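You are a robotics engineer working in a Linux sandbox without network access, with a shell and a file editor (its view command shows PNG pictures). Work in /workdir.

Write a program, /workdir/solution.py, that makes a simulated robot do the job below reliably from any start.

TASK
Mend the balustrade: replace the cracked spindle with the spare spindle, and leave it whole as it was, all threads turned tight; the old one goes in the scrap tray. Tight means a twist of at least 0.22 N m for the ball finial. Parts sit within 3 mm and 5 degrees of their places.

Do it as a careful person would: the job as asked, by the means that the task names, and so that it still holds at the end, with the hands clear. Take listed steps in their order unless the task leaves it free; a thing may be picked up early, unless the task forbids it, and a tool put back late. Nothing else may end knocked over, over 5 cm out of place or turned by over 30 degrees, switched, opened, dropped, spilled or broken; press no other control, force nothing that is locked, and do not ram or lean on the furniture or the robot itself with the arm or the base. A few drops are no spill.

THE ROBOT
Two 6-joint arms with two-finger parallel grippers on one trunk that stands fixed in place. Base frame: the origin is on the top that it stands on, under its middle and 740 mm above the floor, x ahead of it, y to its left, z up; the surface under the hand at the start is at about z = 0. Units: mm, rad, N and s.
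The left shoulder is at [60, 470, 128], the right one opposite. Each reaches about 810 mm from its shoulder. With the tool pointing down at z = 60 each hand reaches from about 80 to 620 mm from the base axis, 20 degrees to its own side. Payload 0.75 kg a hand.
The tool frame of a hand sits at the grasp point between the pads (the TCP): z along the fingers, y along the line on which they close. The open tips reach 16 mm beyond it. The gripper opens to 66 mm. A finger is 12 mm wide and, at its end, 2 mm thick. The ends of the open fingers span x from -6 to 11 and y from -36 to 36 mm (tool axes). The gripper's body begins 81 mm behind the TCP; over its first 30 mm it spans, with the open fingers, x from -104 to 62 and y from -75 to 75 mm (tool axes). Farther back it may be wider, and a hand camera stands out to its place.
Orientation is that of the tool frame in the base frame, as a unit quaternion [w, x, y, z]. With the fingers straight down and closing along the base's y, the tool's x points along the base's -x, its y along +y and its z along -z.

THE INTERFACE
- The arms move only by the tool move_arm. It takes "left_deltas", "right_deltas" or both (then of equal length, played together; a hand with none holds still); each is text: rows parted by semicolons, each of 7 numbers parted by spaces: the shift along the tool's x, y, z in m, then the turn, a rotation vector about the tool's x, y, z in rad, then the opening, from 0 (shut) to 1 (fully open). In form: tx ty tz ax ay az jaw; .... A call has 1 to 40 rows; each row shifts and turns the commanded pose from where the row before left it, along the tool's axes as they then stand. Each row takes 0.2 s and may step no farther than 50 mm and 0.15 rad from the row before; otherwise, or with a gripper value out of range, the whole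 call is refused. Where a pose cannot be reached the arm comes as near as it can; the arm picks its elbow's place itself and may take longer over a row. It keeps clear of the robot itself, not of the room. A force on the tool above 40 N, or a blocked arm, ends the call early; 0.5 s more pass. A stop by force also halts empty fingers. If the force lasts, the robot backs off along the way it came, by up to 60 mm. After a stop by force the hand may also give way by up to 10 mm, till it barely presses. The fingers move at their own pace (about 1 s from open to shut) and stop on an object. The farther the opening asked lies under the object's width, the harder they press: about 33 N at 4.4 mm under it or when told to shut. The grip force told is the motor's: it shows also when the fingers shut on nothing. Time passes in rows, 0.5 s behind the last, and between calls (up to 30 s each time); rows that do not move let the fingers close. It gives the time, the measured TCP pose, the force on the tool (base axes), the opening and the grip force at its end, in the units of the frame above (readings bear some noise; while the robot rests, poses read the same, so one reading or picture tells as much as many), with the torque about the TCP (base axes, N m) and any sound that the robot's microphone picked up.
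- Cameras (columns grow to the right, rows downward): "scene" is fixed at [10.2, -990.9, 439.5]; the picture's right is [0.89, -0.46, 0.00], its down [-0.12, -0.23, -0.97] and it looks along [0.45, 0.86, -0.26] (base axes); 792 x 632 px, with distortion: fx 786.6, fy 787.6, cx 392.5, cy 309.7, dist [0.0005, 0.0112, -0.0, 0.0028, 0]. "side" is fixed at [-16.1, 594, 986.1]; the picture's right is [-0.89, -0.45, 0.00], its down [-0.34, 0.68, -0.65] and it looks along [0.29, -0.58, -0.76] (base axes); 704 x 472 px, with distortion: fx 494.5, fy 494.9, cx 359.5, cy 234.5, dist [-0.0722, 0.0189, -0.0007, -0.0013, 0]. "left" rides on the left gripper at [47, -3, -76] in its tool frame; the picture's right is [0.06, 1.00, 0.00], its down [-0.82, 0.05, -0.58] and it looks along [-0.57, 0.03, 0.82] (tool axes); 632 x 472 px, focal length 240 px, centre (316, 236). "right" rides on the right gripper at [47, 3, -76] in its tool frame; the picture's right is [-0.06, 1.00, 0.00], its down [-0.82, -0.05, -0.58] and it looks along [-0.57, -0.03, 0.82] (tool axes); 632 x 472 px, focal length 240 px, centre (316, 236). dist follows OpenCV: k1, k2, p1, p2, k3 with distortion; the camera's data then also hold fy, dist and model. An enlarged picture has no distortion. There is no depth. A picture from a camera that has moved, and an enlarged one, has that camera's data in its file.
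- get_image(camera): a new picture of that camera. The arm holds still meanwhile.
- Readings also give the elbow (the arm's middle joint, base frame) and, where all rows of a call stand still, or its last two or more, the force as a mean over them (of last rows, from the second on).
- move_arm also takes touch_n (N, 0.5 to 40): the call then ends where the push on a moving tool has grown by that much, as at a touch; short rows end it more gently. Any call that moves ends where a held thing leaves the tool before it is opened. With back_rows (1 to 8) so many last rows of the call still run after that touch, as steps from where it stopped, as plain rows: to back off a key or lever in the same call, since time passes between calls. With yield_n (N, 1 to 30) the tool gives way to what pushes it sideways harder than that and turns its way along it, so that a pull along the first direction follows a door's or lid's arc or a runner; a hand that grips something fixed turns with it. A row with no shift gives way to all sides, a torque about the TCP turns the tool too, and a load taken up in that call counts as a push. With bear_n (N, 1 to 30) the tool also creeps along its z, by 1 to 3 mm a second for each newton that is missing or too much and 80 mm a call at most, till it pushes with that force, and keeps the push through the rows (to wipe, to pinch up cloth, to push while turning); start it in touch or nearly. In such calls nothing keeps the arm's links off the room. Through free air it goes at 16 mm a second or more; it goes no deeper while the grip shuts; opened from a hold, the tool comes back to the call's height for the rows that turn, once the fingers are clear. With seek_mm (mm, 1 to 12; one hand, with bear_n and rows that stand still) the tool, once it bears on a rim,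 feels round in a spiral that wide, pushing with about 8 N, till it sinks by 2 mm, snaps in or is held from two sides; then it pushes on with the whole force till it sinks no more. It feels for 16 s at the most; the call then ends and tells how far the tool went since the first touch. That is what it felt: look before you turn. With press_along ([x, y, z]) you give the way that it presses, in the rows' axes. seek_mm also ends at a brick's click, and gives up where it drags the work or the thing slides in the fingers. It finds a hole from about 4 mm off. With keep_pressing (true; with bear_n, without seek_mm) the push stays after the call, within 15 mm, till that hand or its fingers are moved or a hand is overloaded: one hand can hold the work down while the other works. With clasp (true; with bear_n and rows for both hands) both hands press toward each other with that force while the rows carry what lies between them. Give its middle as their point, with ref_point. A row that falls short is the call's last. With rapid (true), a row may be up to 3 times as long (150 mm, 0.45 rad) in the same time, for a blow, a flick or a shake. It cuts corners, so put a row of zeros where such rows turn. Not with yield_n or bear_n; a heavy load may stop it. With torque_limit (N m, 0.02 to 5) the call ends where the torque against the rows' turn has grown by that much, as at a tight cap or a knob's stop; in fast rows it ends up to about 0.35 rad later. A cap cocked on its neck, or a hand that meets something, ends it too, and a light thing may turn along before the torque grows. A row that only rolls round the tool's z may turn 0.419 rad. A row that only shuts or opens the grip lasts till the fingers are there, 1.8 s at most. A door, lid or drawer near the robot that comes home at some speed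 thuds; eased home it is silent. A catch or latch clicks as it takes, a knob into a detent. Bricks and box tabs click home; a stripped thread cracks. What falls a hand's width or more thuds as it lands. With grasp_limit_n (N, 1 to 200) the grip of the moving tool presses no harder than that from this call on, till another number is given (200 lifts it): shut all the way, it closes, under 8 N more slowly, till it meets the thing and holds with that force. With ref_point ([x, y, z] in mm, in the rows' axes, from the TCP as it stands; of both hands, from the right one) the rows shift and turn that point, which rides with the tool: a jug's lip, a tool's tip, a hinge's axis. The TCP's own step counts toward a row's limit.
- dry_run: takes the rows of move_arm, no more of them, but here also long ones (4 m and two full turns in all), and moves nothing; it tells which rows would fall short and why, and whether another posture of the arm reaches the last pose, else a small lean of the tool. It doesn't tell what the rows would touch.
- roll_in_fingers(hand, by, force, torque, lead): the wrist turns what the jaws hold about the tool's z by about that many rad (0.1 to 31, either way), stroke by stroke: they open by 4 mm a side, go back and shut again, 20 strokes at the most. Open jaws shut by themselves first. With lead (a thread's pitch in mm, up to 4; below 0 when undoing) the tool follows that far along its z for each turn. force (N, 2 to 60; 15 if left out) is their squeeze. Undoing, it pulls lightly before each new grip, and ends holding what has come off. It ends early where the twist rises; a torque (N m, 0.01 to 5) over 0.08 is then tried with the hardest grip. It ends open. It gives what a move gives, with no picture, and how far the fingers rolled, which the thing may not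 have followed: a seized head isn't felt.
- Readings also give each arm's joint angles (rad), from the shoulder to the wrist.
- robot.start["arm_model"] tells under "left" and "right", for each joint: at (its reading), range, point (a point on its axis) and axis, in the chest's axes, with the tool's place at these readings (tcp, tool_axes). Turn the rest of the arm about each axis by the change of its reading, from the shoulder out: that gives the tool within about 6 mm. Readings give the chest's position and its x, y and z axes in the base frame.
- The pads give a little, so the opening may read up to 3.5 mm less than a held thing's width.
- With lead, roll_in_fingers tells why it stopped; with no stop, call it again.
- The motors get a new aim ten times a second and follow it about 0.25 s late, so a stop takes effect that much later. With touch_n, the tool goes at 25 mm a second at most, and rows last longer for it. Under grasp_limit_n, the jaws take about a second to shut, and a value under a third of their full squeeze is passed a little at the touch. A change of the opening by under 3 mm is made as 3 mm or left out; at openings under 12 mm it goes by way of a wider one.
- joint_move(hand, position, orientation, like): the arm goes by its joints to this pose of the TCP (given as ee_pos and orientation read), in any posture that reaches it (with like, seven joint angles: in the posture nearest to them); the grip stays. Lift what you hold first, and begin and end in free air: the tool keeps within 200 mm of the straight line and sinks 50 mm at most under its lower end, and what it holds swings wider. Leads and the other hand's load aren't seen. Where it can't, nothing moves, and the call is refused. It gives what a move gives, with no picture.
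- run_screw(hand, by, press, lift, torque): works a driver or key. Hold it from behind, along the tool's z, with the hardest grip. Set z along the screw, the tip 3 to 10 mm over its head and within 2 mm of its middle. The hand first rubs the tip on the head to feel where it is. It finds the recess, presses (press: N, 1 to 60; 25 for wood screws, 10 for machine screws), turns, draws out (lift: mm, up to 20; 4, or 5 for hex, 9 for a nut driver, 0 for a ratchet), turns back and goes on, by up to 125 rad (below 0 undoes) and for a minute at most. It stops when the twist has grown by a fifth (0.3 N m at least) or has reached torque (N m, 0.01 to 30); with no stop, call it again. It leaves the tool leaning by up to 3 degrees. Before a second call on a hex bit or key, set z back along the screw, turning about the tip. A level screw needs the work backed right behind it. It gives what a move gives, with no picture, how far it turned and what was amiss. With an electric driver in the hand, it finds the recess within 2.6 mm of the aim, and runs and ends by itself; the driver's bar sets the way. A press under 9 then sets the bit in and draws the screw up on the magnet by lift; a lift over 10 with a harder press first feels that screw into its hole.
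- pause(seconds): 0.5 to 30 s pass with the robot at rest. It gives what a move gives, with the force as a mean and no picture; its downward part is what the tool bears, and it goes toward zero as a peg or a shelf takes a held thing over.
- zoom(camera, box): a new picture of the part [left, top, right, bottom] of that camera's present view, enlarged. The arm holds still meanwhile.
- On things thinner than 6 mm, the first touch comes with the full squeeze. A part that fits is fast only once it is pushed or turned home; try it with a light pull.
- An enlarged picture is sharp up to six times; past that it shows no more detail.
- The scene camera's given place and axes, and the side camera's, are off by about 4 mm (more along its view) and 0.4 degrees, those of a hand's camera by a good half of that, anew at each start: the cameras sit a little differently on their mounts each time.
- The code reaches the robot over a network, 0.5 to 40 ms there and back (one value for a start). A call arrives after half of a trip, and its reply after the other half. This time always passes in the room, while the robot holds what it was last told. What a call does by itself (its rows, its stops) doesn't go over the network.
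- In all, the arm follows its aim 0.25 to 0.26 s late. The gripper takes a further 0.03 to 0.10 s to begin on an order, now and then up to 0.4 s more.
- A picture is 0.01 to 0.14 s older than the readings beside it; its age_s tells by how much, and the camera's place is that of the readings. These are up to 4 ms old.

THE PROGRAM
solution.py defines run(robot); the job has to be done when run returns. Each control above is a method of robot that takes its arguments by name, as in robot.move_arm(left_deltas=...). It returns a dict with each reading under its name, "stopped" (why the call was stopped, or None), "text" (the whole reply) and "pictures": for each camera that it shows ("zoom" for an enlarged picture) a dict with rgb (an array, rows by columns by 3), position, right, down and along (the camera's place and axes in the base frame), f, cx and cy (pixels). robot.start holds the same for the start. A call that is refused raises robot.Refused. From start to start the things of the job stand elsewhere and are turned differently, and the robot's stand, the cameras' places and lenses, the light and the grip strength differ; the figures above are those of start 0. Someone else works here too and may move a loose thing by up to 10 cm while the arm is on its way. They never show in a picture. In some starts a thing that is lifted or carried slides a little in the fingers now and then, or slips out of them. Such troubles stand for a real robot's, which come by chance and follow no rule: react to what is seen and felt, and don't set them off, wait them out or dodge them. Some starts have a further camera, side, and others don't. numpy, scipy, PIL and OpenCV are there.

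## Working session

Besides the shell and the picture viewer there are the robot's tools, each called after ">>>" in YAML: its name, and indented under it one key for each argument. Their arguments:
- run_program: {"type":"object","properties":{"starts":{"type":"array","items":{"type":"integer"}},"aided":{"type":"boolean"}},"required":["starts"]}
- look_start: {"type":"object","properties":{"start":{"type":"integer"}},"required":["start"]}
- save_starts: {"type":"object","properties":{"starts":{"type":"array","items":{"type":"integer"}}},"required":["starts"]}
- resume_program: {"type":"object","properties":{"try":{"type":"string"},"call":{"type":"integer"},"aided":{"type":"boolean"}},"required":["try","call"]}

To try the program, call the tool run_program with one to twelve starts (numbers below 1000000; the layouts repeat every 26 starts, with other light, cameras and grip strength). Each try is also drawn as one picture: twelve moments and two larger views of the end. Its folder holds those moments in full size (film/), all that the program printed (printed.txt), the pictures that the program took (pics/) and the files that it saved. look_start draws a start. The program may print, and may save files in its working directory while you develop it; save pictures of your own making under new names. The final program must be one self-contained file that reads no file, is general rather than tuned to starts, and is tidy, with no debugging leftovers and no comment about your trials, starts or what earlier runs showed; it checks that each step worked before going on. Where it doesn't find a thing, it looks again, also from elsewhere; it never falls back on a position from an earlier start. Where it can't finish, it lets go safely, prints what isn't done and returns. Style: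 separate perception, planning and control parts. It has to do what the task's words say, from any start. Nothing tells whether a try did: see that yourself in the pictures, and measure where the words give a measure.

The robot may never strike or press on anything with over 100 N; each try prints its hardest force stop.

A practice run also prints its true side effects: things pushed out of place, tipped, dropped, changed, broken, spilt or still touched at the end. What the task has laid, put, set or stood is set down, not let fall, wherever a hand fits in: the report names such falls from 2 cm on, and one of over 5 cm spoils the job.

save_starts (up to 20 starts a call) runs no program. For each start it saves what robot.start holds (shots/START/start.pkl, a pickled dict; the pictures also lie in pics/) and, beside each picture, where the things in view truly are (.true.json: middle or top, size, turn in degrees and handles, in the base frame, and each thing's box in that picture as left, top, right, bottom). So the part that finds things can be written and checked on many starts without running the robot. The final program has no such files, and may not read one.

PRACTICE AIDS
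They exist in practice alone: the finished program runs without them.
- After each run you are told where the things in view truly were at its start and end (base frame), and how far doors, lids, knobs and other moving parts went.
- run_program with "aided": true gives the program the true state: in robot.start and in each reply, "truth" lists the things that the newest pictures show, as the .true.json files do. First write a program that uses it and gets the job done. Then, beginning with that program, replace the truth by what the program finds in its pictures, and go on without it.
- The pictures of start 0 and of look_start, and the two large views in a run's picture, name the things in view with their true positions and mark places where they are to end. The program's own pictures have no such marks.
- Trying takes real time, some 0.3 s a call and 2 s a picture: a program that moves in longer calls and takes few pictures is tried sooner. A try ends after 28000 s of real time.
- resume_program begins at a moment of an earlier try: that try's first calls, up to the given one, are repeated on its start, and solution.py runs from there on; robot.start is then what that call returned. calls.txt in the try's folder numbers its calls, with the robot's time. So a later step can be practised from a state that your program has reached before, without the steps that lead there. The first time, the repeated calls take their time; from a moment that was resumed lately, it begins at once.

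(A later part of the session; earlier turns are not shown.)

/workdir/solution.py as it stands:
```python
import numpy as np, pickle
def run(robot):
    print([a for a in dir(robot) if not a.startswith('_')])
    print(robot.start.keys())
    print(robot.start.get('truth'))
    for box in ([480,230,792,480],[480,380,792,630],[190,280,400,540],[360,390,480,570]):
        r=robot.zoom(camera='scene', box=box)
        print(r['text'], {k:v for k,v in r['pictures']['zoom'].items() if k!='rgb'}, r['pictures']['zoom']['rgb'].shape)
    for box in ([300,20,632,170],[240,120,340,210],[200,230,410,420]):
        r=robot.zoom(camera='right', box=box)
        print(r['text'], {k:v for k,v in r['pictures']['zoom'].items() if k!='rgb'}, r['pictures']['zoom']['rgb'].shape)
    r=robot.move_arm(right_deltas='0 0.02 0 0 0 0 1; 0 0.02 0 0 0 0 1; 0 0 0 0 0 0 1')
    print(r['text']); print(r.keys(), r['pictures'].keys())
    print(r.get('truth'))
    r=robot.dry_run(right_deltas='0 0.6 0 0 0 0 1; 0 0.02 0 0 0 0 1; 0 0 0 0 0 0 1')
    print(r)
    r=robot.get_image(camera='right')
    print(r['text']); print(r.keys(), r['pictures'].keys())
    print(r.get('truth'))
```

View /workdir/runs/003_start0/pics/001_zoom.png

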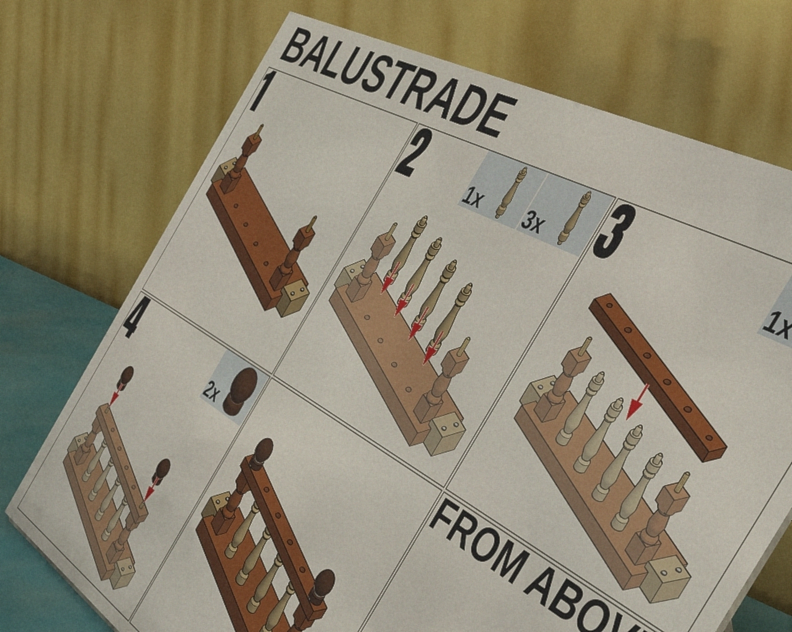

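View /workdir/runs/003_start0/pics/003_zoom.png

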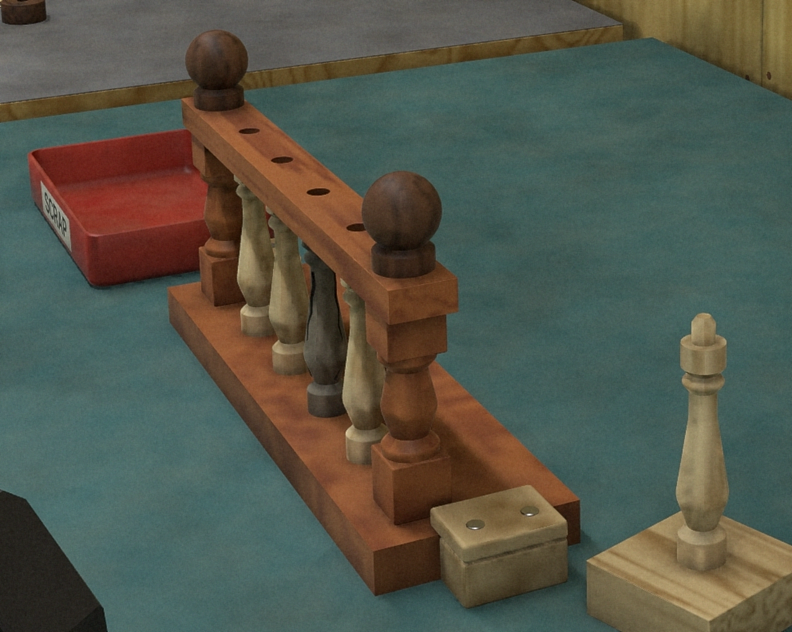

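View /workdir/runs/003_start0/pics/004_zoom.png

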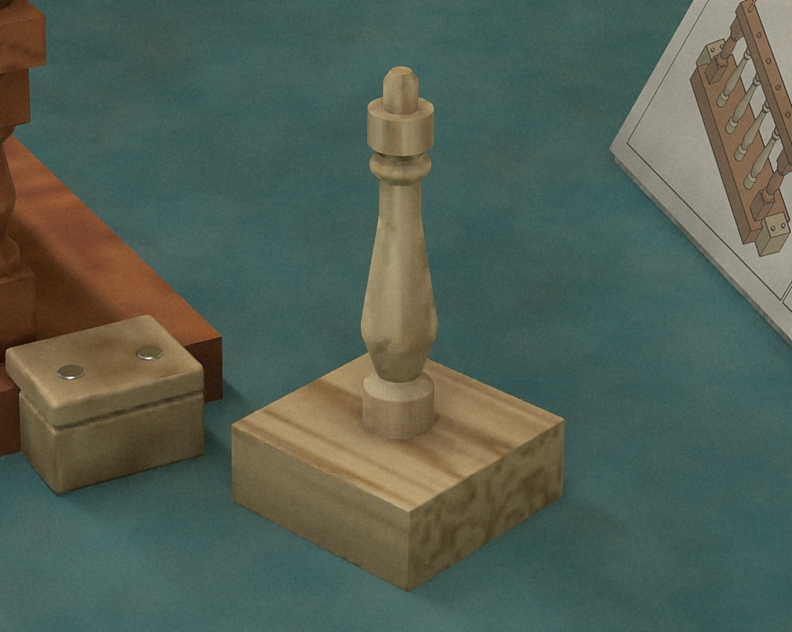

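View /workdir/runs/003_start0/pics/005_zoom.png

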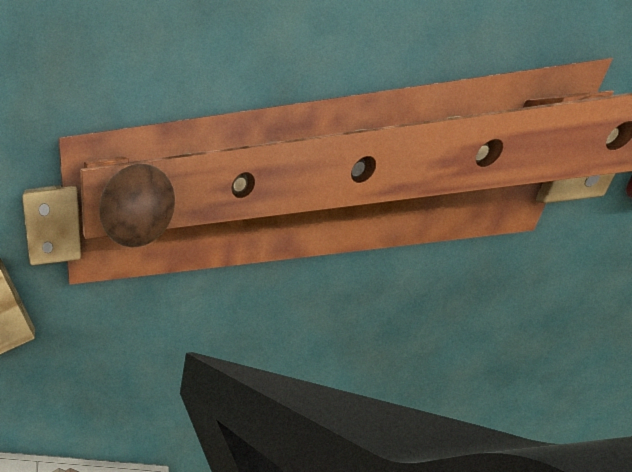

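View /workdir/runs/003_start0/film.png

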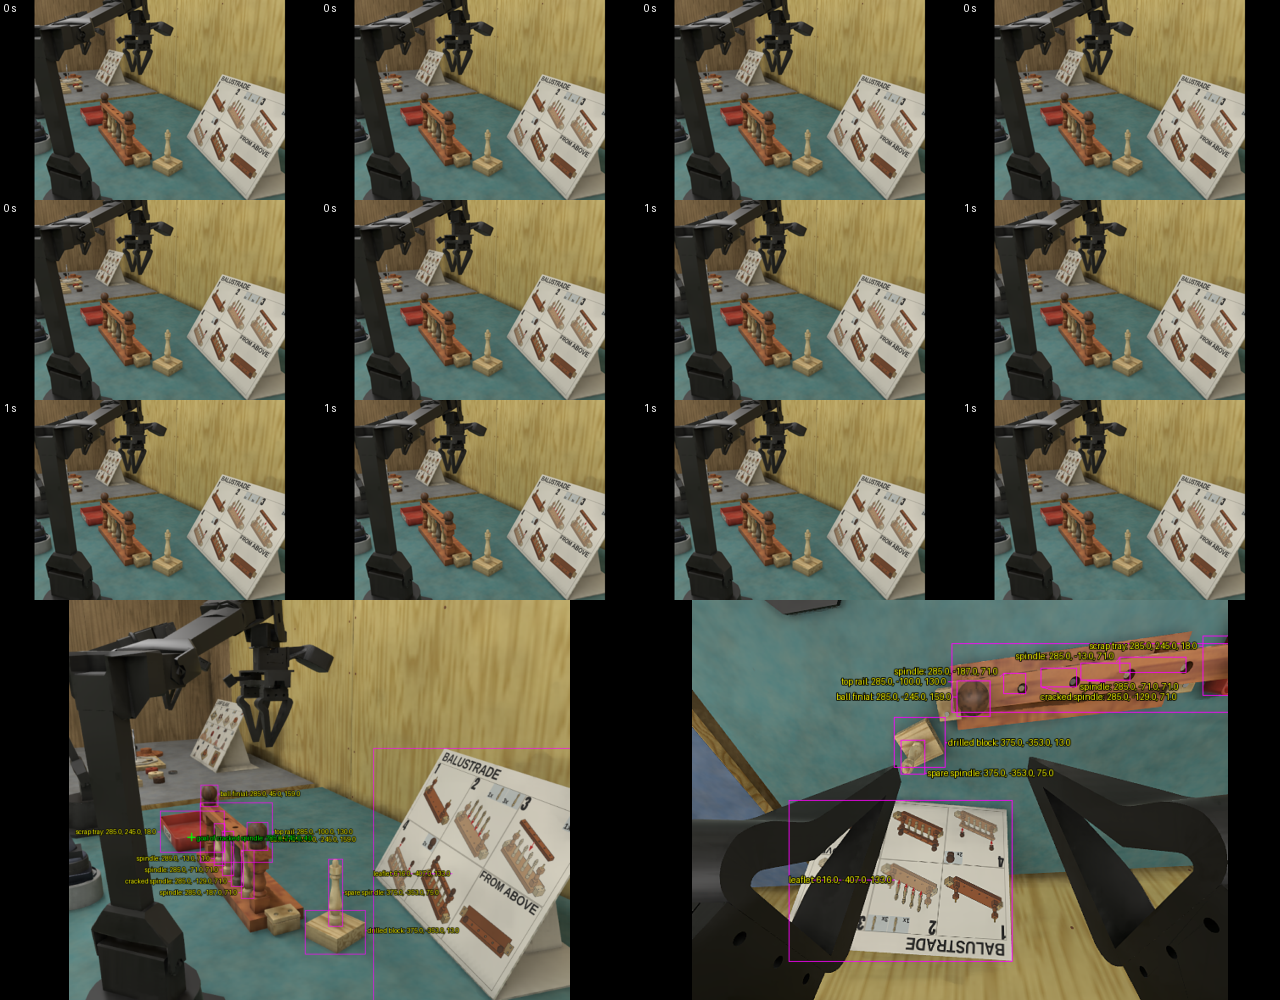

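```bash
cd /workdir; cat > lib0.py <<'E'
import numpy as np, pickle
from scipy.spatial.transform import Rotation as Rot
def pose(r,h):
    T=np.eye(4); q=r[h+'_orientation']; T[:3,:3]=Rot.from_quat([q[1],q[2],q[3],q[0]]).as_matrix(); T[:3,3]=r[h+'_ee_pos']; return T
def down(p,yaw=0,lean=0):
    T=np.eye(4); T[:3,:3]=Rot.from_euler('z',yaw,degrees=True).as_matrix()@Rot.from_euler('y',-lean,degrees=True).as_matrix()@np.diag([-1.,1,-1]); T[:3,3]=p; return T
def rows(A,B,jaw,step=30,astep=0.12,hold=2):
    rv=Rot.from_matrix(A[:3,:3].T@B[:3,:3]).as_rotvec(); d=B[:3,3]-A[:3,3]
    n=max(1,int(np.ceil(max(np.linalg.norm(d)/step,np.linalg.norm(rv)/astep))))
    out=[]; R=A[:3,:3]
    for i in range(n):
        t=R.T@d/n/1000; out.append(' '.join('%.6f'%v for v in [*t,*(rv/n),jaw])); R=R@Rot.from_rotvec(rv/n).as_matrix()
    out+=['0 0 0 0 0 0 %.3f'%jaw]*hold
    return '; '.join(out)
def err(A,B):
    return np.round(B[:3,3]-A[:3,3],1), np.round(np.degrees(Rot.from_matrix(B[:3,:3]@A[:3,:3].T).as_rotvec()),2)
E
cat lib0.py > solution.py; cat >> solution.py <<'E'
def run(robot):
    r=robot.start; log=[]
    C={h:pose(r,h) for h in ('left','right')}
    T={t['name']:t for t in r['truth']}
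    bx,by,_=T['top rail']['centre']
    def go(h,B,jaw=1,pic=False,**k):
        nonlocal r
        r=robot.move_arm(**{h+'_deltas':rows(C[h],B,jaw,**k)}); C[h]=B
        print(h,np.round(B[:3,3]),'err',*err(B,pose(r,h)),'F',r[h+'_ft_force'],r[h+'_moment'],r['stopped'],r['time_s'],r[h+'_joint angles'])
        if pic:
            p=robot.get_image(camera=h)['pictures'][h]
            log.append((h,{k:v for k,v in r.items() if k not in('truth',)},p))
    for i in range(3): go('right',C['right'])
    B=down([bx+10,by-145,300]); go('right',B,pic=True)
    for ax in range(3):
        for s in (1,1,1,1,1,1,-1,-1,-1,-1,-1,-1):
            B=B.copy(); B[ax,3]+=s; go('right',B)
    go('right',down([bx,by-145,230]),pic=True)
    go('right',down([bx,by-145,230],90),pic=True)
    go('right',down([bx,by-145,230],150),pic=True)
    go('right',down([bx,by-145,230],60),pic=True)
    go('right',down([bx,by-145,230],-60),pic=True)
    go('right',down([bx,by,230],0),pic=True)
    go('right',down([bx,by,230],90),pic=True)
    go('right',down([bx,by,330],90),pic=True)
    go('right',down([bx-60,by-20,260],0),pic=True)
    go('right',down([bx+40,by-20,260],0),pic=True)
    go('right',down([bx-100,by-20,160],0,20),pic=True)
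    go('right',down([bx-60,by-20,300],0))
    go('right',down([300,-350,330],0))
    for cam in ('scene','side'): robot.get_image(camera=cam)
    robot.zoom(camera='scene',box=[200,0,560,300])
    go('left',down([bx,by+145,300]),pic=True)
    go('left',down([bx,by+145,230]),pic=True)
    go('left',down([bx,by+145,230],-90),pic=True)
    go('left',down([bx,by+145,230],-90),jaw=0.5,pic=True)
    go('left',down([bx,by+145,230],-90),jaw=0.3,pic=True)
    go('left',down([bx,by+145,230],-90),jaw=0.0,pic=True,hold=5)
    pickle.dump(log,open('log.pkl','wb'))
E
```

```text
(no output)
```

>>> run_program:
  starts: [0]
  aided: true

```text
start 0: the program ran to its end; ended at 96 s after 80 calls; force stops 0; side effects: none; picture: runs/004_start0/film.png
truly, at the start (base frame, mm): spindle middle [285.0, -13.0, 71.0], turned -90.0 degrees; spindle middle [285.0, -71.0, 71.0], turned -90.0 degrees; spare spindle middle [375.0, -353.0, 75.0], turned -71.0 degrees; spindle middle [285.0, -187.0, 71.0], turned -90.0 degrees; top rail middle [285.0, -100.0, 130.0], turned -90.0 degrees; ball finial middle [285.0, 45.0, 159.0], turned -90.0 degrees; ball finial middle [285.0, -245.0, 159.0], turned -90.0 degrees; cracked spindle middle [285.0, -129.0, 71.0], turned -90.0 degrees; gallery scrap top [285.0, 245.0, 4.0], turned -90.0 degrees; drilled block middle [375.0, -353.0, 13.0], turned -71.0 degrees; scrap tray middle [285.0, 245.0, 18.0], turned -90.0 degrees; leaflet middle [616.0, -407.0, 133.0], turned -102.0 degrees
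truly, at the end (base frame, mm): spindle middle [285.0, -13.0, 71.0], turned -90.0 degrees; spindle middle [285.0, -71.0, 71.0], turned -90.0 degrees; spare spindle middle [375.0, -353.0, 75.0], turned -71.0 degrees; spindle middle [285.0, -187.0, 71.0], turned -90.0 degrees; top rail middle [285.0, -100.0, 130.0], turned -90.0 degrees; ball finial middle [285.0, 45.0, 159.0], turned -90.0 degrees; ball finial middle [285.0, -245.0, 159.0], turned -90.0 degrees; cracked spindle middle [285.0, -129.0, 71.0], turned -90.0 degrees; gallery scrap top [285.0, 245.0, 4.0], turned -90.0 degrees; scrap tray middle [285.0, 245.0, 18.0], turned -90.0 degrees; drilled block middle [375.0, -353.0, 13.0], turned -71.0 degrees; leaflet middle [616.0, -407.0, 133.0], turned -102.0 degrees
, -0.129, 0.0, 1.716, -0.005, 1.557, -0.265]
right [ 285. -245.  230.] err [ 1.5  1.  -1.5] [-0.21 -0.14  0.51] F [0.5, -0.5, 0.5] [0.03, 0.0, -0.01] None 61.7 [0.787, -0.129, 0.0, 1.717, -0.003, 1.555, 1.826]
right [ 285. -100.  230.] err [ 1.7 -3.6 -2.6] [-0.8   0.   -0.57] F [-1.4, -3.2, -1.0] [0.0, -0.07, -0.02] None 64.5 [1.019, 0.258, 0.0, 1.232, -0.005, 1.663, 1.03]
right [ 285. -100.  230.] err [ 1.4 -1.8 -1.9] [-0.73 -0.08 -0.65] F [-1.4, -2.6, -1.6] [-0.01, -0.03, 0.0] None 68.2 [1.023, 0.262, 0.0, 1.225, -0.007, 1.665, -0.538]
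right [ 285. -100.  330.] err [ 1.4 -1.5  0.3] [-0.49 -0.16 -0.65] F [-1.9, -3.6, -3.9] [0.05, -0.02, -0.01] None 70.0 [1.023, 0.412, 0.0, 0.634, -0.007, 2.105, -0.541]
right [ 225. -120.  260.] err [ 3.   2.  -4.9] [-0.8   0.    0.11] F [2.1, 2.4, 0.8] [0.03, 0.0, 0.01] None 73.8 [1.129, 0.119, 0.0, 1.332, -0.005, 1.703, 1.126]
right [ 325. -120.  260.] err [ 0.6 -1.7 -2.7] [-0.57  0.    0.  ] F [-2.6, -2.8, -2.1] [0.05, 0.0, -0.03] None 75.5 [0.922, 0.302, 0.0, 1.066, -0.005, 1.782, 0.92]
right [ 185. -120.  160.] err [ 2.3  0.5 -3.7] [-0.77 -0.28 -0.25] F [0.2, 3.0, 1.6] [-0.04, -0.01, 0.01] None 77.7 [1.408, 0.035, 0.0, 1.813, -0.368, 1.269, 1.517]
right [ 225. -120.  300.] err [-1.7  0.2 -1.9] [-0.46 -0.46  0.11] F [-1.8, -3.0, -1.5] [0.0, -0.05, -0.05] None 79.6 [1.14, 0.131, 0.0, 1.169, -0.01, 1.845, 1.134]
right [ 300. -350.  330.] err [ 2.3  1.4 -0.7] [0. 0. 0.] F [0.5, 0.3, 0.9] [0.02, 0.0, -0.01] None 82.3 [0.466, -0.239, 0.0, 1.487, 0.0, 1.895, 0.464]
left [285.  45. 300.] err [ 7.6 -8.  -3.4] [-2.52 -2.18  0.  ] F [-1.0, 2.7, -4.8] [-1.07, -0.54, -0.01] None 86.0 [1.084, 0.67, 0.0, 0.298, -0.016, 2.117, 1.075]
left [285.  45. 230.] err [  2.5   2.7 -11.7] [ 1.83 -0.11  0.23] F [2.5, -4.1, 1.7] [0.03, 0.01, -0.05] None 87.5 [1.082, 0.471, 0.0, 0.934, -0.016, 1.765, 1.082]
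left [285.  45. 230.] err [  2.2   2.8 -12.2] [ 1.38 -0.08  0.32] F [2.4, -2.9, 1.6] [0.03, 0.01, 0.04] None 91.3 [1.084, 0.464, 0.0, 0.946, -0.014, 1.752, -0.487]
left [285.  45. 230.] err [  1.6   4.3 -11.8] [1.78 0.16 0.16] F [0.0, 0.4, -0.6] [-0.01, 0.02, 0.0] None 92.8 [1.082, 0.464, 0.0, 0.946, -0.014, 1.761, -0.49]
left [285.  45. 230.] err [  1.7   4.1 -11.5] [1.7  0.08 0.16] F [0.0, 0.5, -0.4] [-0.02, -0.01, -0.03] None 94.2 [1.082, 0.463, 0.0, 0.946, -0.014, 1.759, -0.49]
left [285.  45. 230.] err [  1.4   4.4 -11.2] [1.7  0.08 0.16] F [-0.5, 0.5, -0.8] [-0.02, -0.04, -0.02] None 96.3 [1.082, 0.463, 0.0, 0.946, -0.014, 1.761, -0.49]
```

```bash
cd /workdir; ls runs/004_start0 runs/004_start0/pics | tr '\n' ' '; head -46 runs/004_start0/printed.txt | cut -c1-140
cat > mont.py <<'E'
import sys
from PIL import Image, ImageDraw
def mont(files,out,cols=3,w=632,h=472):
    rows=(len(files)+cols-1)//cols
    im=Image.new('RGB',(w*cols,h*rows))
    for i,f in enumerate(files):
        p=Image.open(f).convert('RGB'); p.thumbnail((w,h),Image.LANCZOS); ImageDraw.Draw(p).text((3,3),f.split('/')[-1],fill=(255,255,0)); im.paste(p,((i%cols)*w,(i//cols)*h))
    im.save(out)
if __name__=='__main__':
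    cols=int(sys.argv[2]); w=int(sys.argv[3])
    mont(sys.argv[4:],sys.argv[1],cols,w,int(w*472/632))
E
python3 mont.py pics/a.png 4 480 $(ls runs/004_start0/pics/*.png | grep -v 000_)
```

```text
runs/004_start0: calls.txt film film.png log.pkl pics printed.txt solution.py  runs/004_start0/pics: 000_left.json 000_left.png 000_right.json 000_right.png 000_scene.json 000_scene.png 000_side.json 000_side.png 005_right.json 005_right.png 051_right.json 051_right.png 054_right.json 054_right.png 056_right.json 056_right.png 059_right.json 059_right.png 061_right.json 061_right.png 064_right.json 064_right.png 066_right.json 066_right.png 069_right.json 069_right.png 071_right.json 071_right.png 074_right.json 074_right.png 076_right.json 076_right.png 080_scene.json 080_scene.png 081_side.json 081_side.png 082_zoom.json 082_zoom.png 084_left.json 084_left.png 087_left.json 087_left.png 089_left.json 089_left.png 092_left.json 092_left.png 094_left.json 094_left.png 096_left.json 096_left.png right [ 301. -291.  330.] err [0.1 0.1 0. ] [0. 0. 0.] F [0.7, 0.1, 0.6] [-0.02, 0.03, 0.0] None 1.2 [0.639, -0.131, 0.0, 1.374, 0.0, 1.918,
right [ 301. -291.  330.] err [ 0.1  0.  -0.1] [0. 0. 0.] F [-0.1, 0.3, 0.5] [-0.03, 0.0, 0.0] None 2.3 [0.639, -0.131, 0.0, 1.375, 0.0, 1.9
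right [ 301. -291.  330.] err [ 0.1  0.  -0.1] [0. 0. 0.] F [0.7, -0.1, 0.6] [-0.01, 0.03, -0.01] None 3.4 [0.639, -0.131, 0.0, 1.375, 0.0, 
right [ 295. -245.  300.] err [ 1.  -1.1  4.3] [ 0.23 -0.34  0.11] F [0.7, 1.3, 1.3] [0.0, 0.02, 0.05] None 4.8 [0.759, -0.089, 0.0, 1.417, 
right [ 296. -245.  300.] err [ 0.  -1.   3.9] [ 0.23 -0.34  0.11] F [1.0, -0.4, 0.4] [0.02, 0.0, 0.0] None 5.9 [0.759, -0.089, 0.0, 1.417, 
right [ 297. -245.  300.] err [-0.4 -0.7  2.7] [ 0.   -0.11  0.11] F [-0.2, -1.6, 0.4] [-0.02, 0.02, 0.0] None 7.0 [0.759, -0.084, 0.0, 1.41
right [ 298. -245.  300.] err [-1.3 -0.7  2.7] [ 0.   -0.11  0.11] F [-0.4, -0.1, -0.5] [0.0, 0.03, 0.01] None 8.2 [0.759, -0.084, 0.0, 1.41
right [ 299. -245.  300.] err [-1.7  0.1  1.2] [-0.23  0.    0.11] F [-1.4, -0.6, -0.6] [0.04, -0.02, -0.03] None 9.3 [0.759, -0.08, 0.0, 1.
right [ 300. -245.  300.] err [-2.4  0.3  0.7] [-0.23  0.11  0.11] F [-1.6, -1.3, -1.3] [0.05, -0.01, -0.02] None 10.4 [0.759, -0.077, 0.0, 
right [ 301. -245.  300.] err [-2.8  0.4 -0.5] [-0.34  0.23  0.23] F [-3.0, -1.1, -0.7] [-0.01, 0.0, 0.0] None 11.5 [0.759, -0.073, 0.0, 1.4
right [ 300. -245.  300.] err [-1.7  0.4 -0.4] [-0.34  0.23  0.23] F [-0.9, -0.5, 0.5] [0.03, -0.01, -0.02] None 12.7 [0.757, -0.073, 0.0, 1
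right [ 299. -245.  300.] err [-0.7  0.4 -0.4] [-0.34  0.23  0.23] F [-0.4, -0.7, 0.8] [-0.04, 0.02, -0.04] None 13.8 [0.757, -0.073, 0.0, 1
right [ 298. -245.  300.] err [ 0.3  0.4 -0.4] [-0.34  0.23  0.23] F [1.2, 0.0, 0.4] [-0.04, 0.02, 0.02] None 14.9 [0.757, -0.073, 0.0, 1.41
right [ 297. -245.  300.] err [ 1.3  0.3 -0.5] [-0.34  0.23  0.23] F [1.7, 0.8, 1.1] [-0.02, 0.03, 0.06] None 16.1 [0.757, -0.075, 0.0, 1.41
right [ 296. -245.  300.] err [ 2.1  0.4 -0.5] [-0.34  0.23  0.  ] F [1.2, 1.1, 1.1] [0.0, 0.04, 0.04] None 17.2 [0.759, -0.075, 0.0, 1.417,
right [ 295. -245.  300.] err [ 3.   0.4 -0.8] [-0.46  0.23  0.  ] F [1.7, 0.7, 1.5] [-0.01, 0.04, 0.0] None 18.3 [0.759, -0.075, 0.0, 1.419
right [ 295. -244.  300.] err [ 2.4 -0.3 -1.3] [-0.46  0.34  0.  ] F [2.5, 1.4, 0.9] [-0.01, 0.03, -0.01] None 19.4 [0.761, -0.075, 0.0, 1.4
right [ 295. -243.  300.] err [ 2.1 -1.  -1.3] [-0.46  0.34  0.  ] F [0.4, 0.5, -0.9] [0.02, 0.0, 0.06] None 20.6 [0.763, -0.075, 0.0, 1.421
right [ 295. -242.  300.] err [ 1.  -0.7 -1.2] [-0.46  0.34  0.  ] F [-0.1, -0.3, -0.8] [-0.02, -0.01, -0.03] None 21.7 [0.768, -0.075, 0.0,
right [ 295. -241.  300.] err [ 0.6 -1.2 -1.1] [-0.46  0.23  0.  ] F [-0.8, -1.6, -1.3] [0.03, -0.02, 0.03] None 22.8 [0.77, -0.075, 0.0, 1.
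right [ 295. -240.  300.] err [-0.2 -1.6 -1.1] [-0.46  0.23  0.  ] F [-1.2, -0.8, -0.5] [0.01, -0.01, 0.05] None 23.9 [0.773, -0.075, 0.0, 1
right [ 295. -239.  300.] err [-0.2 -2.4 -0.9] [-0.46  0.23  0.  ] F [-1.1, -1.7, -1.8] [0.0, -0.01, 0.02] None 25.1 [0.773, -0.075, 0.0, 1.
right [ 295. -240.  300.] err [-0.2 -1.5 -0.8] [-0.46  0.23  0.  ] F [-1.6, -1.6, -2.6] [0.06, -0.03, 0.02] None 26.2 [0.773, -0.075, 0.0, 1
right [ 295. -241.  300.] err [-0.2 -0.4 -0.6] [-0.46  0.23  0.  ] F [-1.2, -0.3, -0.9] [0.0, 0.03, -0.01] None 27.3 [0.773, -0.075, 0.0, 1.
right [ 295. -242.  300.] err [-0.1  0.6 -0.6] [-0.46  0.23  0.  ] F [0.2, 0.3, 0.9] [-0.02, 0.03, -0.02] None 28.5 [0.773, -0.075, 0.0, 1.4
right [ 295. -243.  300.] err [-0.1  1.5 -0.6] [-0.46  0.23  0.  ] F [1.0, 0.7, -0.3] [0.0, 0.03, 0.0] None 29.6 [0.773, -0.075, 0.0, 1.419,
right [ 295. -244.  300.] err [-0.1  2.5 -0.6] [-0.46  0.23  0.11] F [0.8, 0.5, 0.6] [-0.03, 0.06, 0.04] None 30.7 [0.773, -0.075, 0.0, 1.41
right [ 295. -245.  300.] err [ 0.7  3.  -0.8] [-0.46  0.23  0.11] F [2.1, 1.3, 1.6] [-0.03, 0.05, 0.0] None 31.9 [0.77, -0.075, 0.0, 1.419,
right [ 295. -245.  301.] err [ 0.7  2.8 -1.8] [-0.46  0.23  0.11] F [1.4, 1.8, 0.2] [0.0, -0.01, -0.01] None 33.0 [0.77, -0.075, 0.0, 1.421
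right [ 295. -245.  302.] err [ 0.4  2.5 -3. ] [-0.46  0.34  0.11] F [0.1, -0.2, -0.5] [0.0, 0.0, 0.01] None 34.1 [0.77, -0.075, 0.0, 1.421,
right [ 295. -245.  303.] err [-0.2  1.7 -3.6] [-0.57  0.46  0.11] F [-0.6, -0.5, -0.8] [-0.01, -0.06, -0.03] None 35.2 [0.77, -0.075, 0.0, 
right [ 295. -245.  304.] err [-0.8  1.  -4.6] [-0.69  0.57  0.11] F [-0.2, 0.5, -0.7] [0.04, -0.01, 0.01] None 36.4 [0.77, -0.075, 0.0, 1.4
right [ 295. -245.  305.] err [-1.1  0.7 -4.6] [-0.8   0.69  0.11] F [-0.7, -0.5, -1.3] [0.05, 0.0, -0.02] None 37.5 [0.77, -0.077, 0.0, 1.4
right [ 295. -245.  306.] err [-1.6  0.4 -4.9] [-0.92  0.69  0.11] F [-1.3, -0.7, -1.5] [0.05, -0.01, 0.01] None 38.6 [0.768, -0.077, 0.0, 1
right [ 295. -245.  305.] err [-1.3  0.6 -3.6] [-0.8   0.57  0.11] F [0.1, 0.2, -0.5] [-0.02, 0.05, -0.03] None 39.7 [0.768, -0.077, 0.0, 1.
right [ 295. -245.  304.] err [-1.3  0.5 -2.4] [-0.69  0.57  0.11] F [0.1, 1.0, -0.6] [-0.02, -0.01, -0.02] None 40.9 [0.768, -0.077, 0.0, 1
right [ 295. -245.  303.] err [-0.1  1.4 -1.5] [-0.46  0.34  0.11] F [-0.1, 0.8, -0.1] [-0.05, 0.03, -0.03] None 42.0 [0.768, -0.077, 0.0, 1
right [ 295. -245.  302.] err [ 0.4  1.8 -0.6] [-0.46  0.23  0.11] F [1.2, 1.9, 0.7] [-0.03, 0.07, 0.01] None 43.1 [0.768, -0.077, 0.0, 1.41
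right [ 295. -245.  301.] err [ 0.6  2.  -0.2] [-0.34  0.11  0.11] F [1.2, 1.0, 1.3] [-0.02, 0.01, 0.0] None 44.3 [0.768, -0.077, 0.0, 1.415
right [ 295. -245.  300.] err [0.8 2.2 0.1] [-0.34  0.11  0.11] F [1.4, 1.3, 1.4] [-0.01, 0.02, 0.02] None 45.4 [0.768, -0.077, 0.0, 1.419, 
right [ 285. -245.  230.] err [ 2.6  0.6 -1.5] [-0.34  0.11 -0.11] F [0.7, 0.9, 0.2] [-0.03, 0.01, 0.04] None 46.9 [0.782, -0.126, 0.0, 1.71
right [ 285. -245.  230.] err [ 0.8  0.9 -1.3] [-0.4   0.24 -0.4 ] F [0.3, 0.8, 0.1] [0.03, -0.05, 0.0] None 50.7 [0.787, -0.127, 0.0, 1.714
right [ 285. -245.  230.] err [ 1.8  0.8 -1.5] [-0.39 -0.13 -0.74] F [1.5, 0.1, -0.4] [0.03, 0.01, 0.01] None 53.4 [0.787, -0.127, 0.0, 1.71
right [ 285. -245.  230.] err [ 1.8  0.8 -1.5] [-0.3  -0.17  0.26] F [1.3, 1.1, 1.3] [-0.05, -0.01, 0.0] None 57.2 [0.787, -0.129, 0.0, 1.71
right [ 285. -245.  230.] err [ 1.5  1.  -1.5] [-0.21 -0.14  0.51] F [0.5, -0.5, 0.5] [0.03, 0.0, -0.01] None 61.7 [0.787, -0.129, 0.0, 1.71
right [ 285. -100.  230.] err [ 1.7 -3.6 -2.6] [-0.8   0.   -0.57] F [-1.4, -3.2, -1.0] [0.0, -0.07, -0.02] None 64.5 [1.019, 0.258, 0.0, 1.
```

View /workdir/pics/a.png

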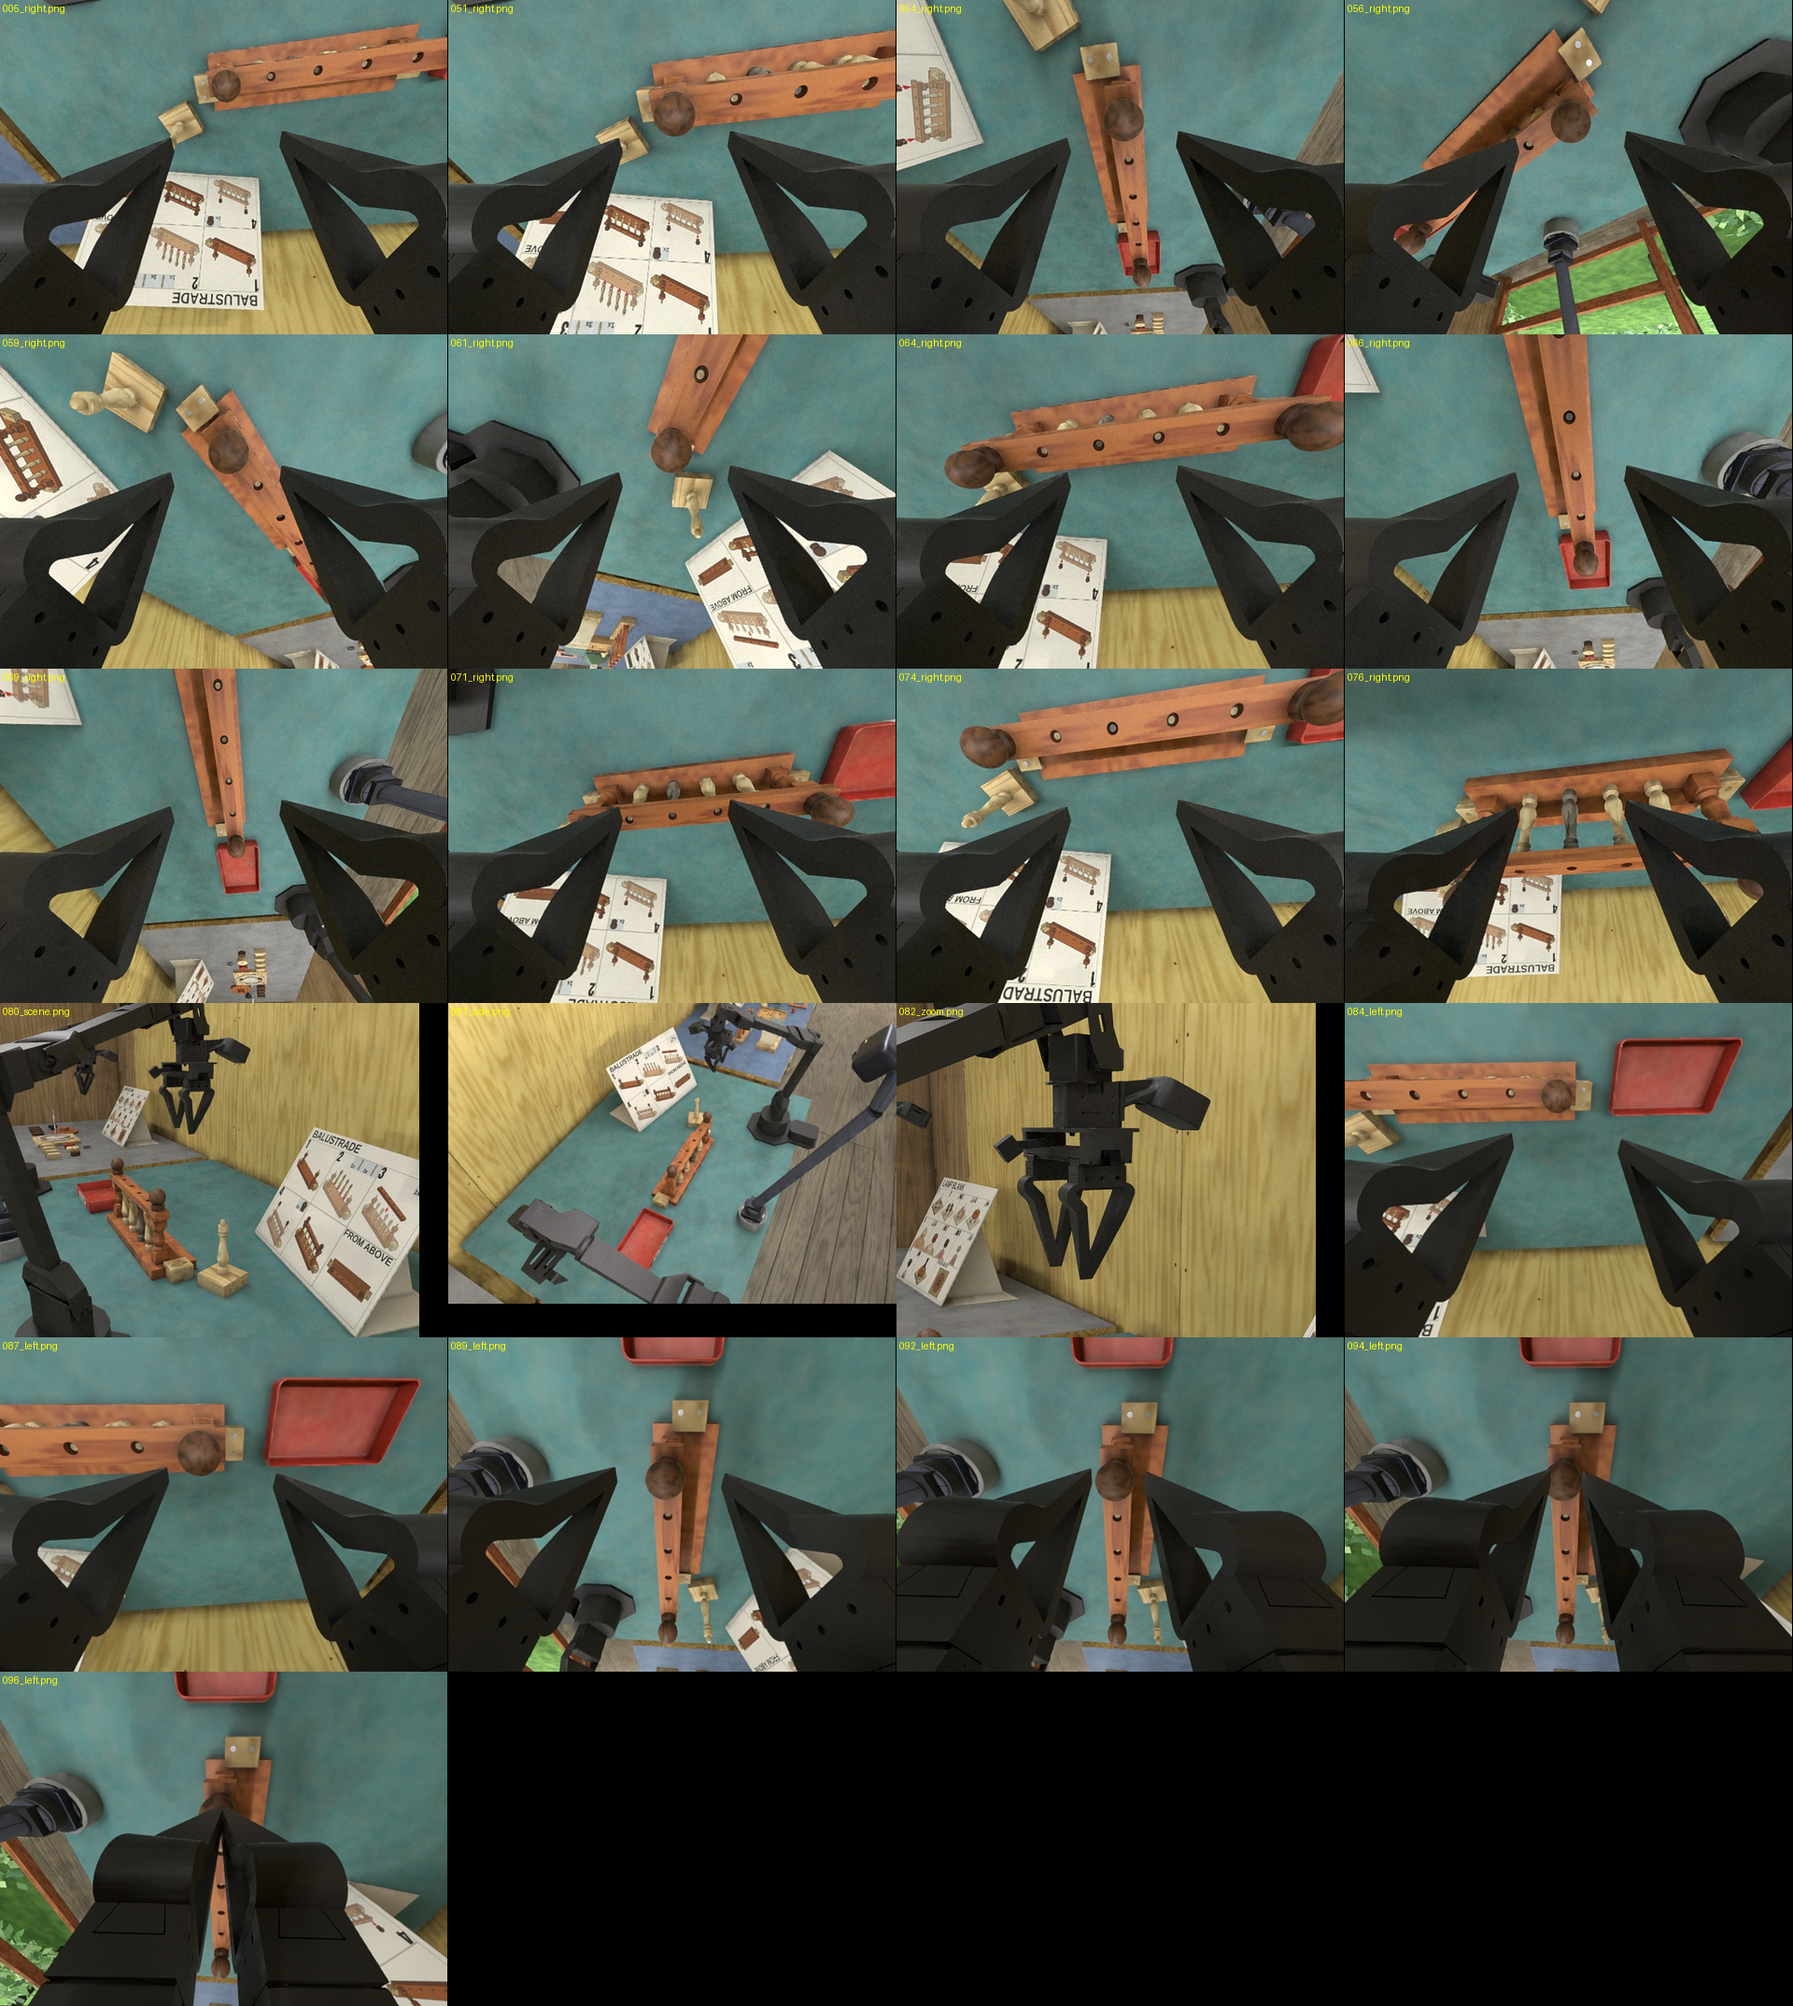

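```bash
cd /workdir; cat > chk.py <<'E'
import pickle, json, numpy as np, cv2
from lib0 import *
for s in range(0,40,2):
    d=pickle.load(open(f'shots/{s}/start.pkl','rb'))
    for h in ('right',):
        p=d['pictures'][h]; T=pose(d,h); C=np.eye(4); C[:3,:3]=np.c_[p['right'],p['down'],p['along']]; C[:3,3]=p['position']
        X=np.linalg.inv(T)@C
        im=p['rgb'].astype(float)+4
        w=np.log(im[...,0]/im[...,1])
        teal=im[(w<-0.25)]; wood=im[(w>0.4)&(im[...,0]>70)]
        print(s,h,p['rgb'].shape,p['f'],p['cx'],p['cy'],'dist' in p,np.round(X[:3,3],1),np.round(X[:3,2],3),np.round(X[:3,0],3),'teal',np.median(teal,0),'wood',np.median(wood,0),'fing',np.median(im[400:440,20:100].reshape(-1,3),0))
E
python3 chk.py; cat runs/004_start0/calls.txt | sed -n '44,56p'; python3 - <<'E'
from PIL import Image
a=Image.open('/workdir/runs/004_start0/pics/054_right.png').crop((230,40,390,240)).resize((800,1000),Image.BICUBIC)
b=Image.open('/workdir/runs/004_start0/pics/076_right.png').crop((230,100,430,300)).resize((1000,1000),Image.BICUBIC)
im=Image.new('RGB',(1800,1000)); im.paste(a,(0,0)); im.paste(b,(800,0)); im.resize((1260,700)).save('/workdir/pics/a.png')
E
```

```text
0 right (472, 632, 3) 239.6 316.0 236.0 False [ 46.6   2.7 -76.6] [-0.575 -0.035  0.818] [-0.061  0.998 -0.   ] teal [102. 140. 134.] wood [181. 116.  80.] fing [34. 32. 24.]
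2 right (472, 632, 3) 239.6 316.0 236.0 False [ 47.8   2.6 -76.5] [-0.575 -0.035  0.817] [-0.06   0.998  0.001] teal [101. 138. 131.] wood [174. 108.  73.] fing [32. 30. 23.]
4 right (472, 632, 3) 239.6 316.0 236.0 False [ 46.4   2.9 -76.5] [-0.574 -0.033  0.818] [-0.061  0.998 -0.002] teal [118. 157. 146.] wood [209. 125.  83.] fing [33. 30. 22.]
6 right (472, 632, 3) 239.6 316.0 236.0 False [ 47.5   3.1 -76.6] [-0.575 -0.034  0.818] [-0.06   0.998 -0.001] teal [131. 175. 166.] wood [185. 106.  73.] fing [38. 34. 24.]
8 right (472, 632, 3) 239.6 316.0 236.0 False [ 47.4   3.3 -76.8] [-0.576 -0.035  0.817] [-0.058  0.998  0.001] teal [106. 141. 129.] wood [116.  72.  45.] fing [30. 27. 18.]
10 right (472, 632, 3) 239.6 316.0 236.0 False [ 47.5   3.3 -76.4] [-0.573 -0.035  0.819] [-0.062  0.998  0.   ] teal [ 88. 118. 114.] wood [156.  97.  66.] fing [26. 26. 22.]
12 right (472, 632, 3) 239.6 316.0 236.0 False [ 47.    3.3 -76.3] [-0.574 -0.034  0.818] [-0.059  0.998 -0.   ] teal [105. 148. 140.] wood [173. 108.  74.] fing [33. 33. 25.]
14 right (472, 632, 3) 239.6 316.0 236.0 False [ 48.    2.9 -76.3] [-0.574 -0.035  0.818] [-0.061  0.998  0.001] teal [ 78. 106.  96.] wood [146.  91.  58.] fing [26. 24. 17.]
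16 right (472, 632, 3) 239.6 316.0 236.0 False [ 47.3   3.5 -76.3] [-0.573 -0.036  0.819] [-0.06   0.998  0.002] teal [ 88. 120. 116.] wood [125.  80.  56.] fing [22. 20. 14.]
18 right (472, 632, 3) 239.6 316.0 236.0 False [ 46.9   2.7 -76.3] [-0.575 -0.035  0.818] [-0.059  0.998  0.001] teal [ 77. 106. 106.] wood [135.  84.  59.] fing [28. 25. 20.]
20 right (472, 632, 3) 239.6 316.0 236.0 False [ 47.3   3.  -76.8] [-0.575 -0.033  0.817] [-0.06   0.998 -0.001] teal [101. 143. 139.] wood [163. 101.  71.] fing [28. 26. 18.]
22 right (472, 632, 3) 239.6 316.0 236.0 False [ 47.2   2.6 -76.5] [-0.573 -0.035  0.819] [-0.059  0.998  0.001] teal [ 87. 122. 117.] wood [154.  99.  65.] fing [31. 31. 24.]
24 right (472, 632, 3) 239.6 316.0 236.0 False [ 46.7   2.6 -76.5] [-0.573 -0.035  0.819] [-0.059  0.998  0.001] teal [103. 136. 124.] wood [185. 109.  70.] fing [38. 33. 24.]
26 right (472, 632, 3) 239.6 316.0 236.0 False [ 47.    2.5 -76.6] [-0.574 -0.034  0.818] [-0.059  0.998 -0.   ] teal [110. 152. 144.] wood [172. 108.  72.] fing [28. 26. 17.]
28 right (472, 632, 3) 239.6 316.0 236.0 False [ 47.2   3.  -76.6] [-0.573 -0.034  0.819] [-0.059  0.998  0.   ] teal [112. 152. 142.] wood [197. 127.  86.] fing [29. 27. 18.]
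30 right (472, 632, 3) 239.6 316.0 236.0 False [ 46.5   2.6 -76.5] [-0.574 -0.035  0.818] [-0.06   0.998  0.   ] teal [106. 145. 136.] wood [183. 118.  79.] fing [31. 29. 20.]
32 right (472, 632, 3) 239.6 316.0 236.0 False [ 46.9   3.1 -76.5] [-0.574 -0.033  0.818] [-0.061  0.998 -0.002] teal [103. 143. 139.] wood [118.  69.  46.] fing [28. 26. 17.]
34 right (472, 632, 3) 239.6 316.0 236.0 False [ 46.9   2.4 -76.6] [-0.575 -0.035  0.818] [-0.061  0.998  0.   ] teal [105. 146. 139.] wood [107.  67.  42.] fing [32. 30. 23.]
36 right (472, 632, 3) 239.6 316.0 236.0 False [ 46.8   3.5 -76.7] [-0.574 -0.035  0.818] [-0.061  0.998 -0.   ] teal [ 99. 132. 118.] wood [183. 114.  74.] fing [32. 28. 18.]
38 right (472, 632, 3) 239.6 316.0 236.0 False [ 47.2   2.9 -76.5] [-0.574 -0.035  0.818] [-0.06   0.998  0.   ] teal [122. 162. 141.] wood [223. 140.  86.] fing [37. 34. 24.]
44 50.7 s move_arm
45 50.7 s get_image
46 53.4 s move_arm
47 53.4 s get_image
48 57.2 s move_arm
49 57.2 s get_image
50 61.7 s move_arm
51 61.8 s get_image
52 64.5 s move_arm
53 64.5 s get_image
54 68.2 s move_arm
55 68.3 s get_image
56 70.0 s move_arm
```

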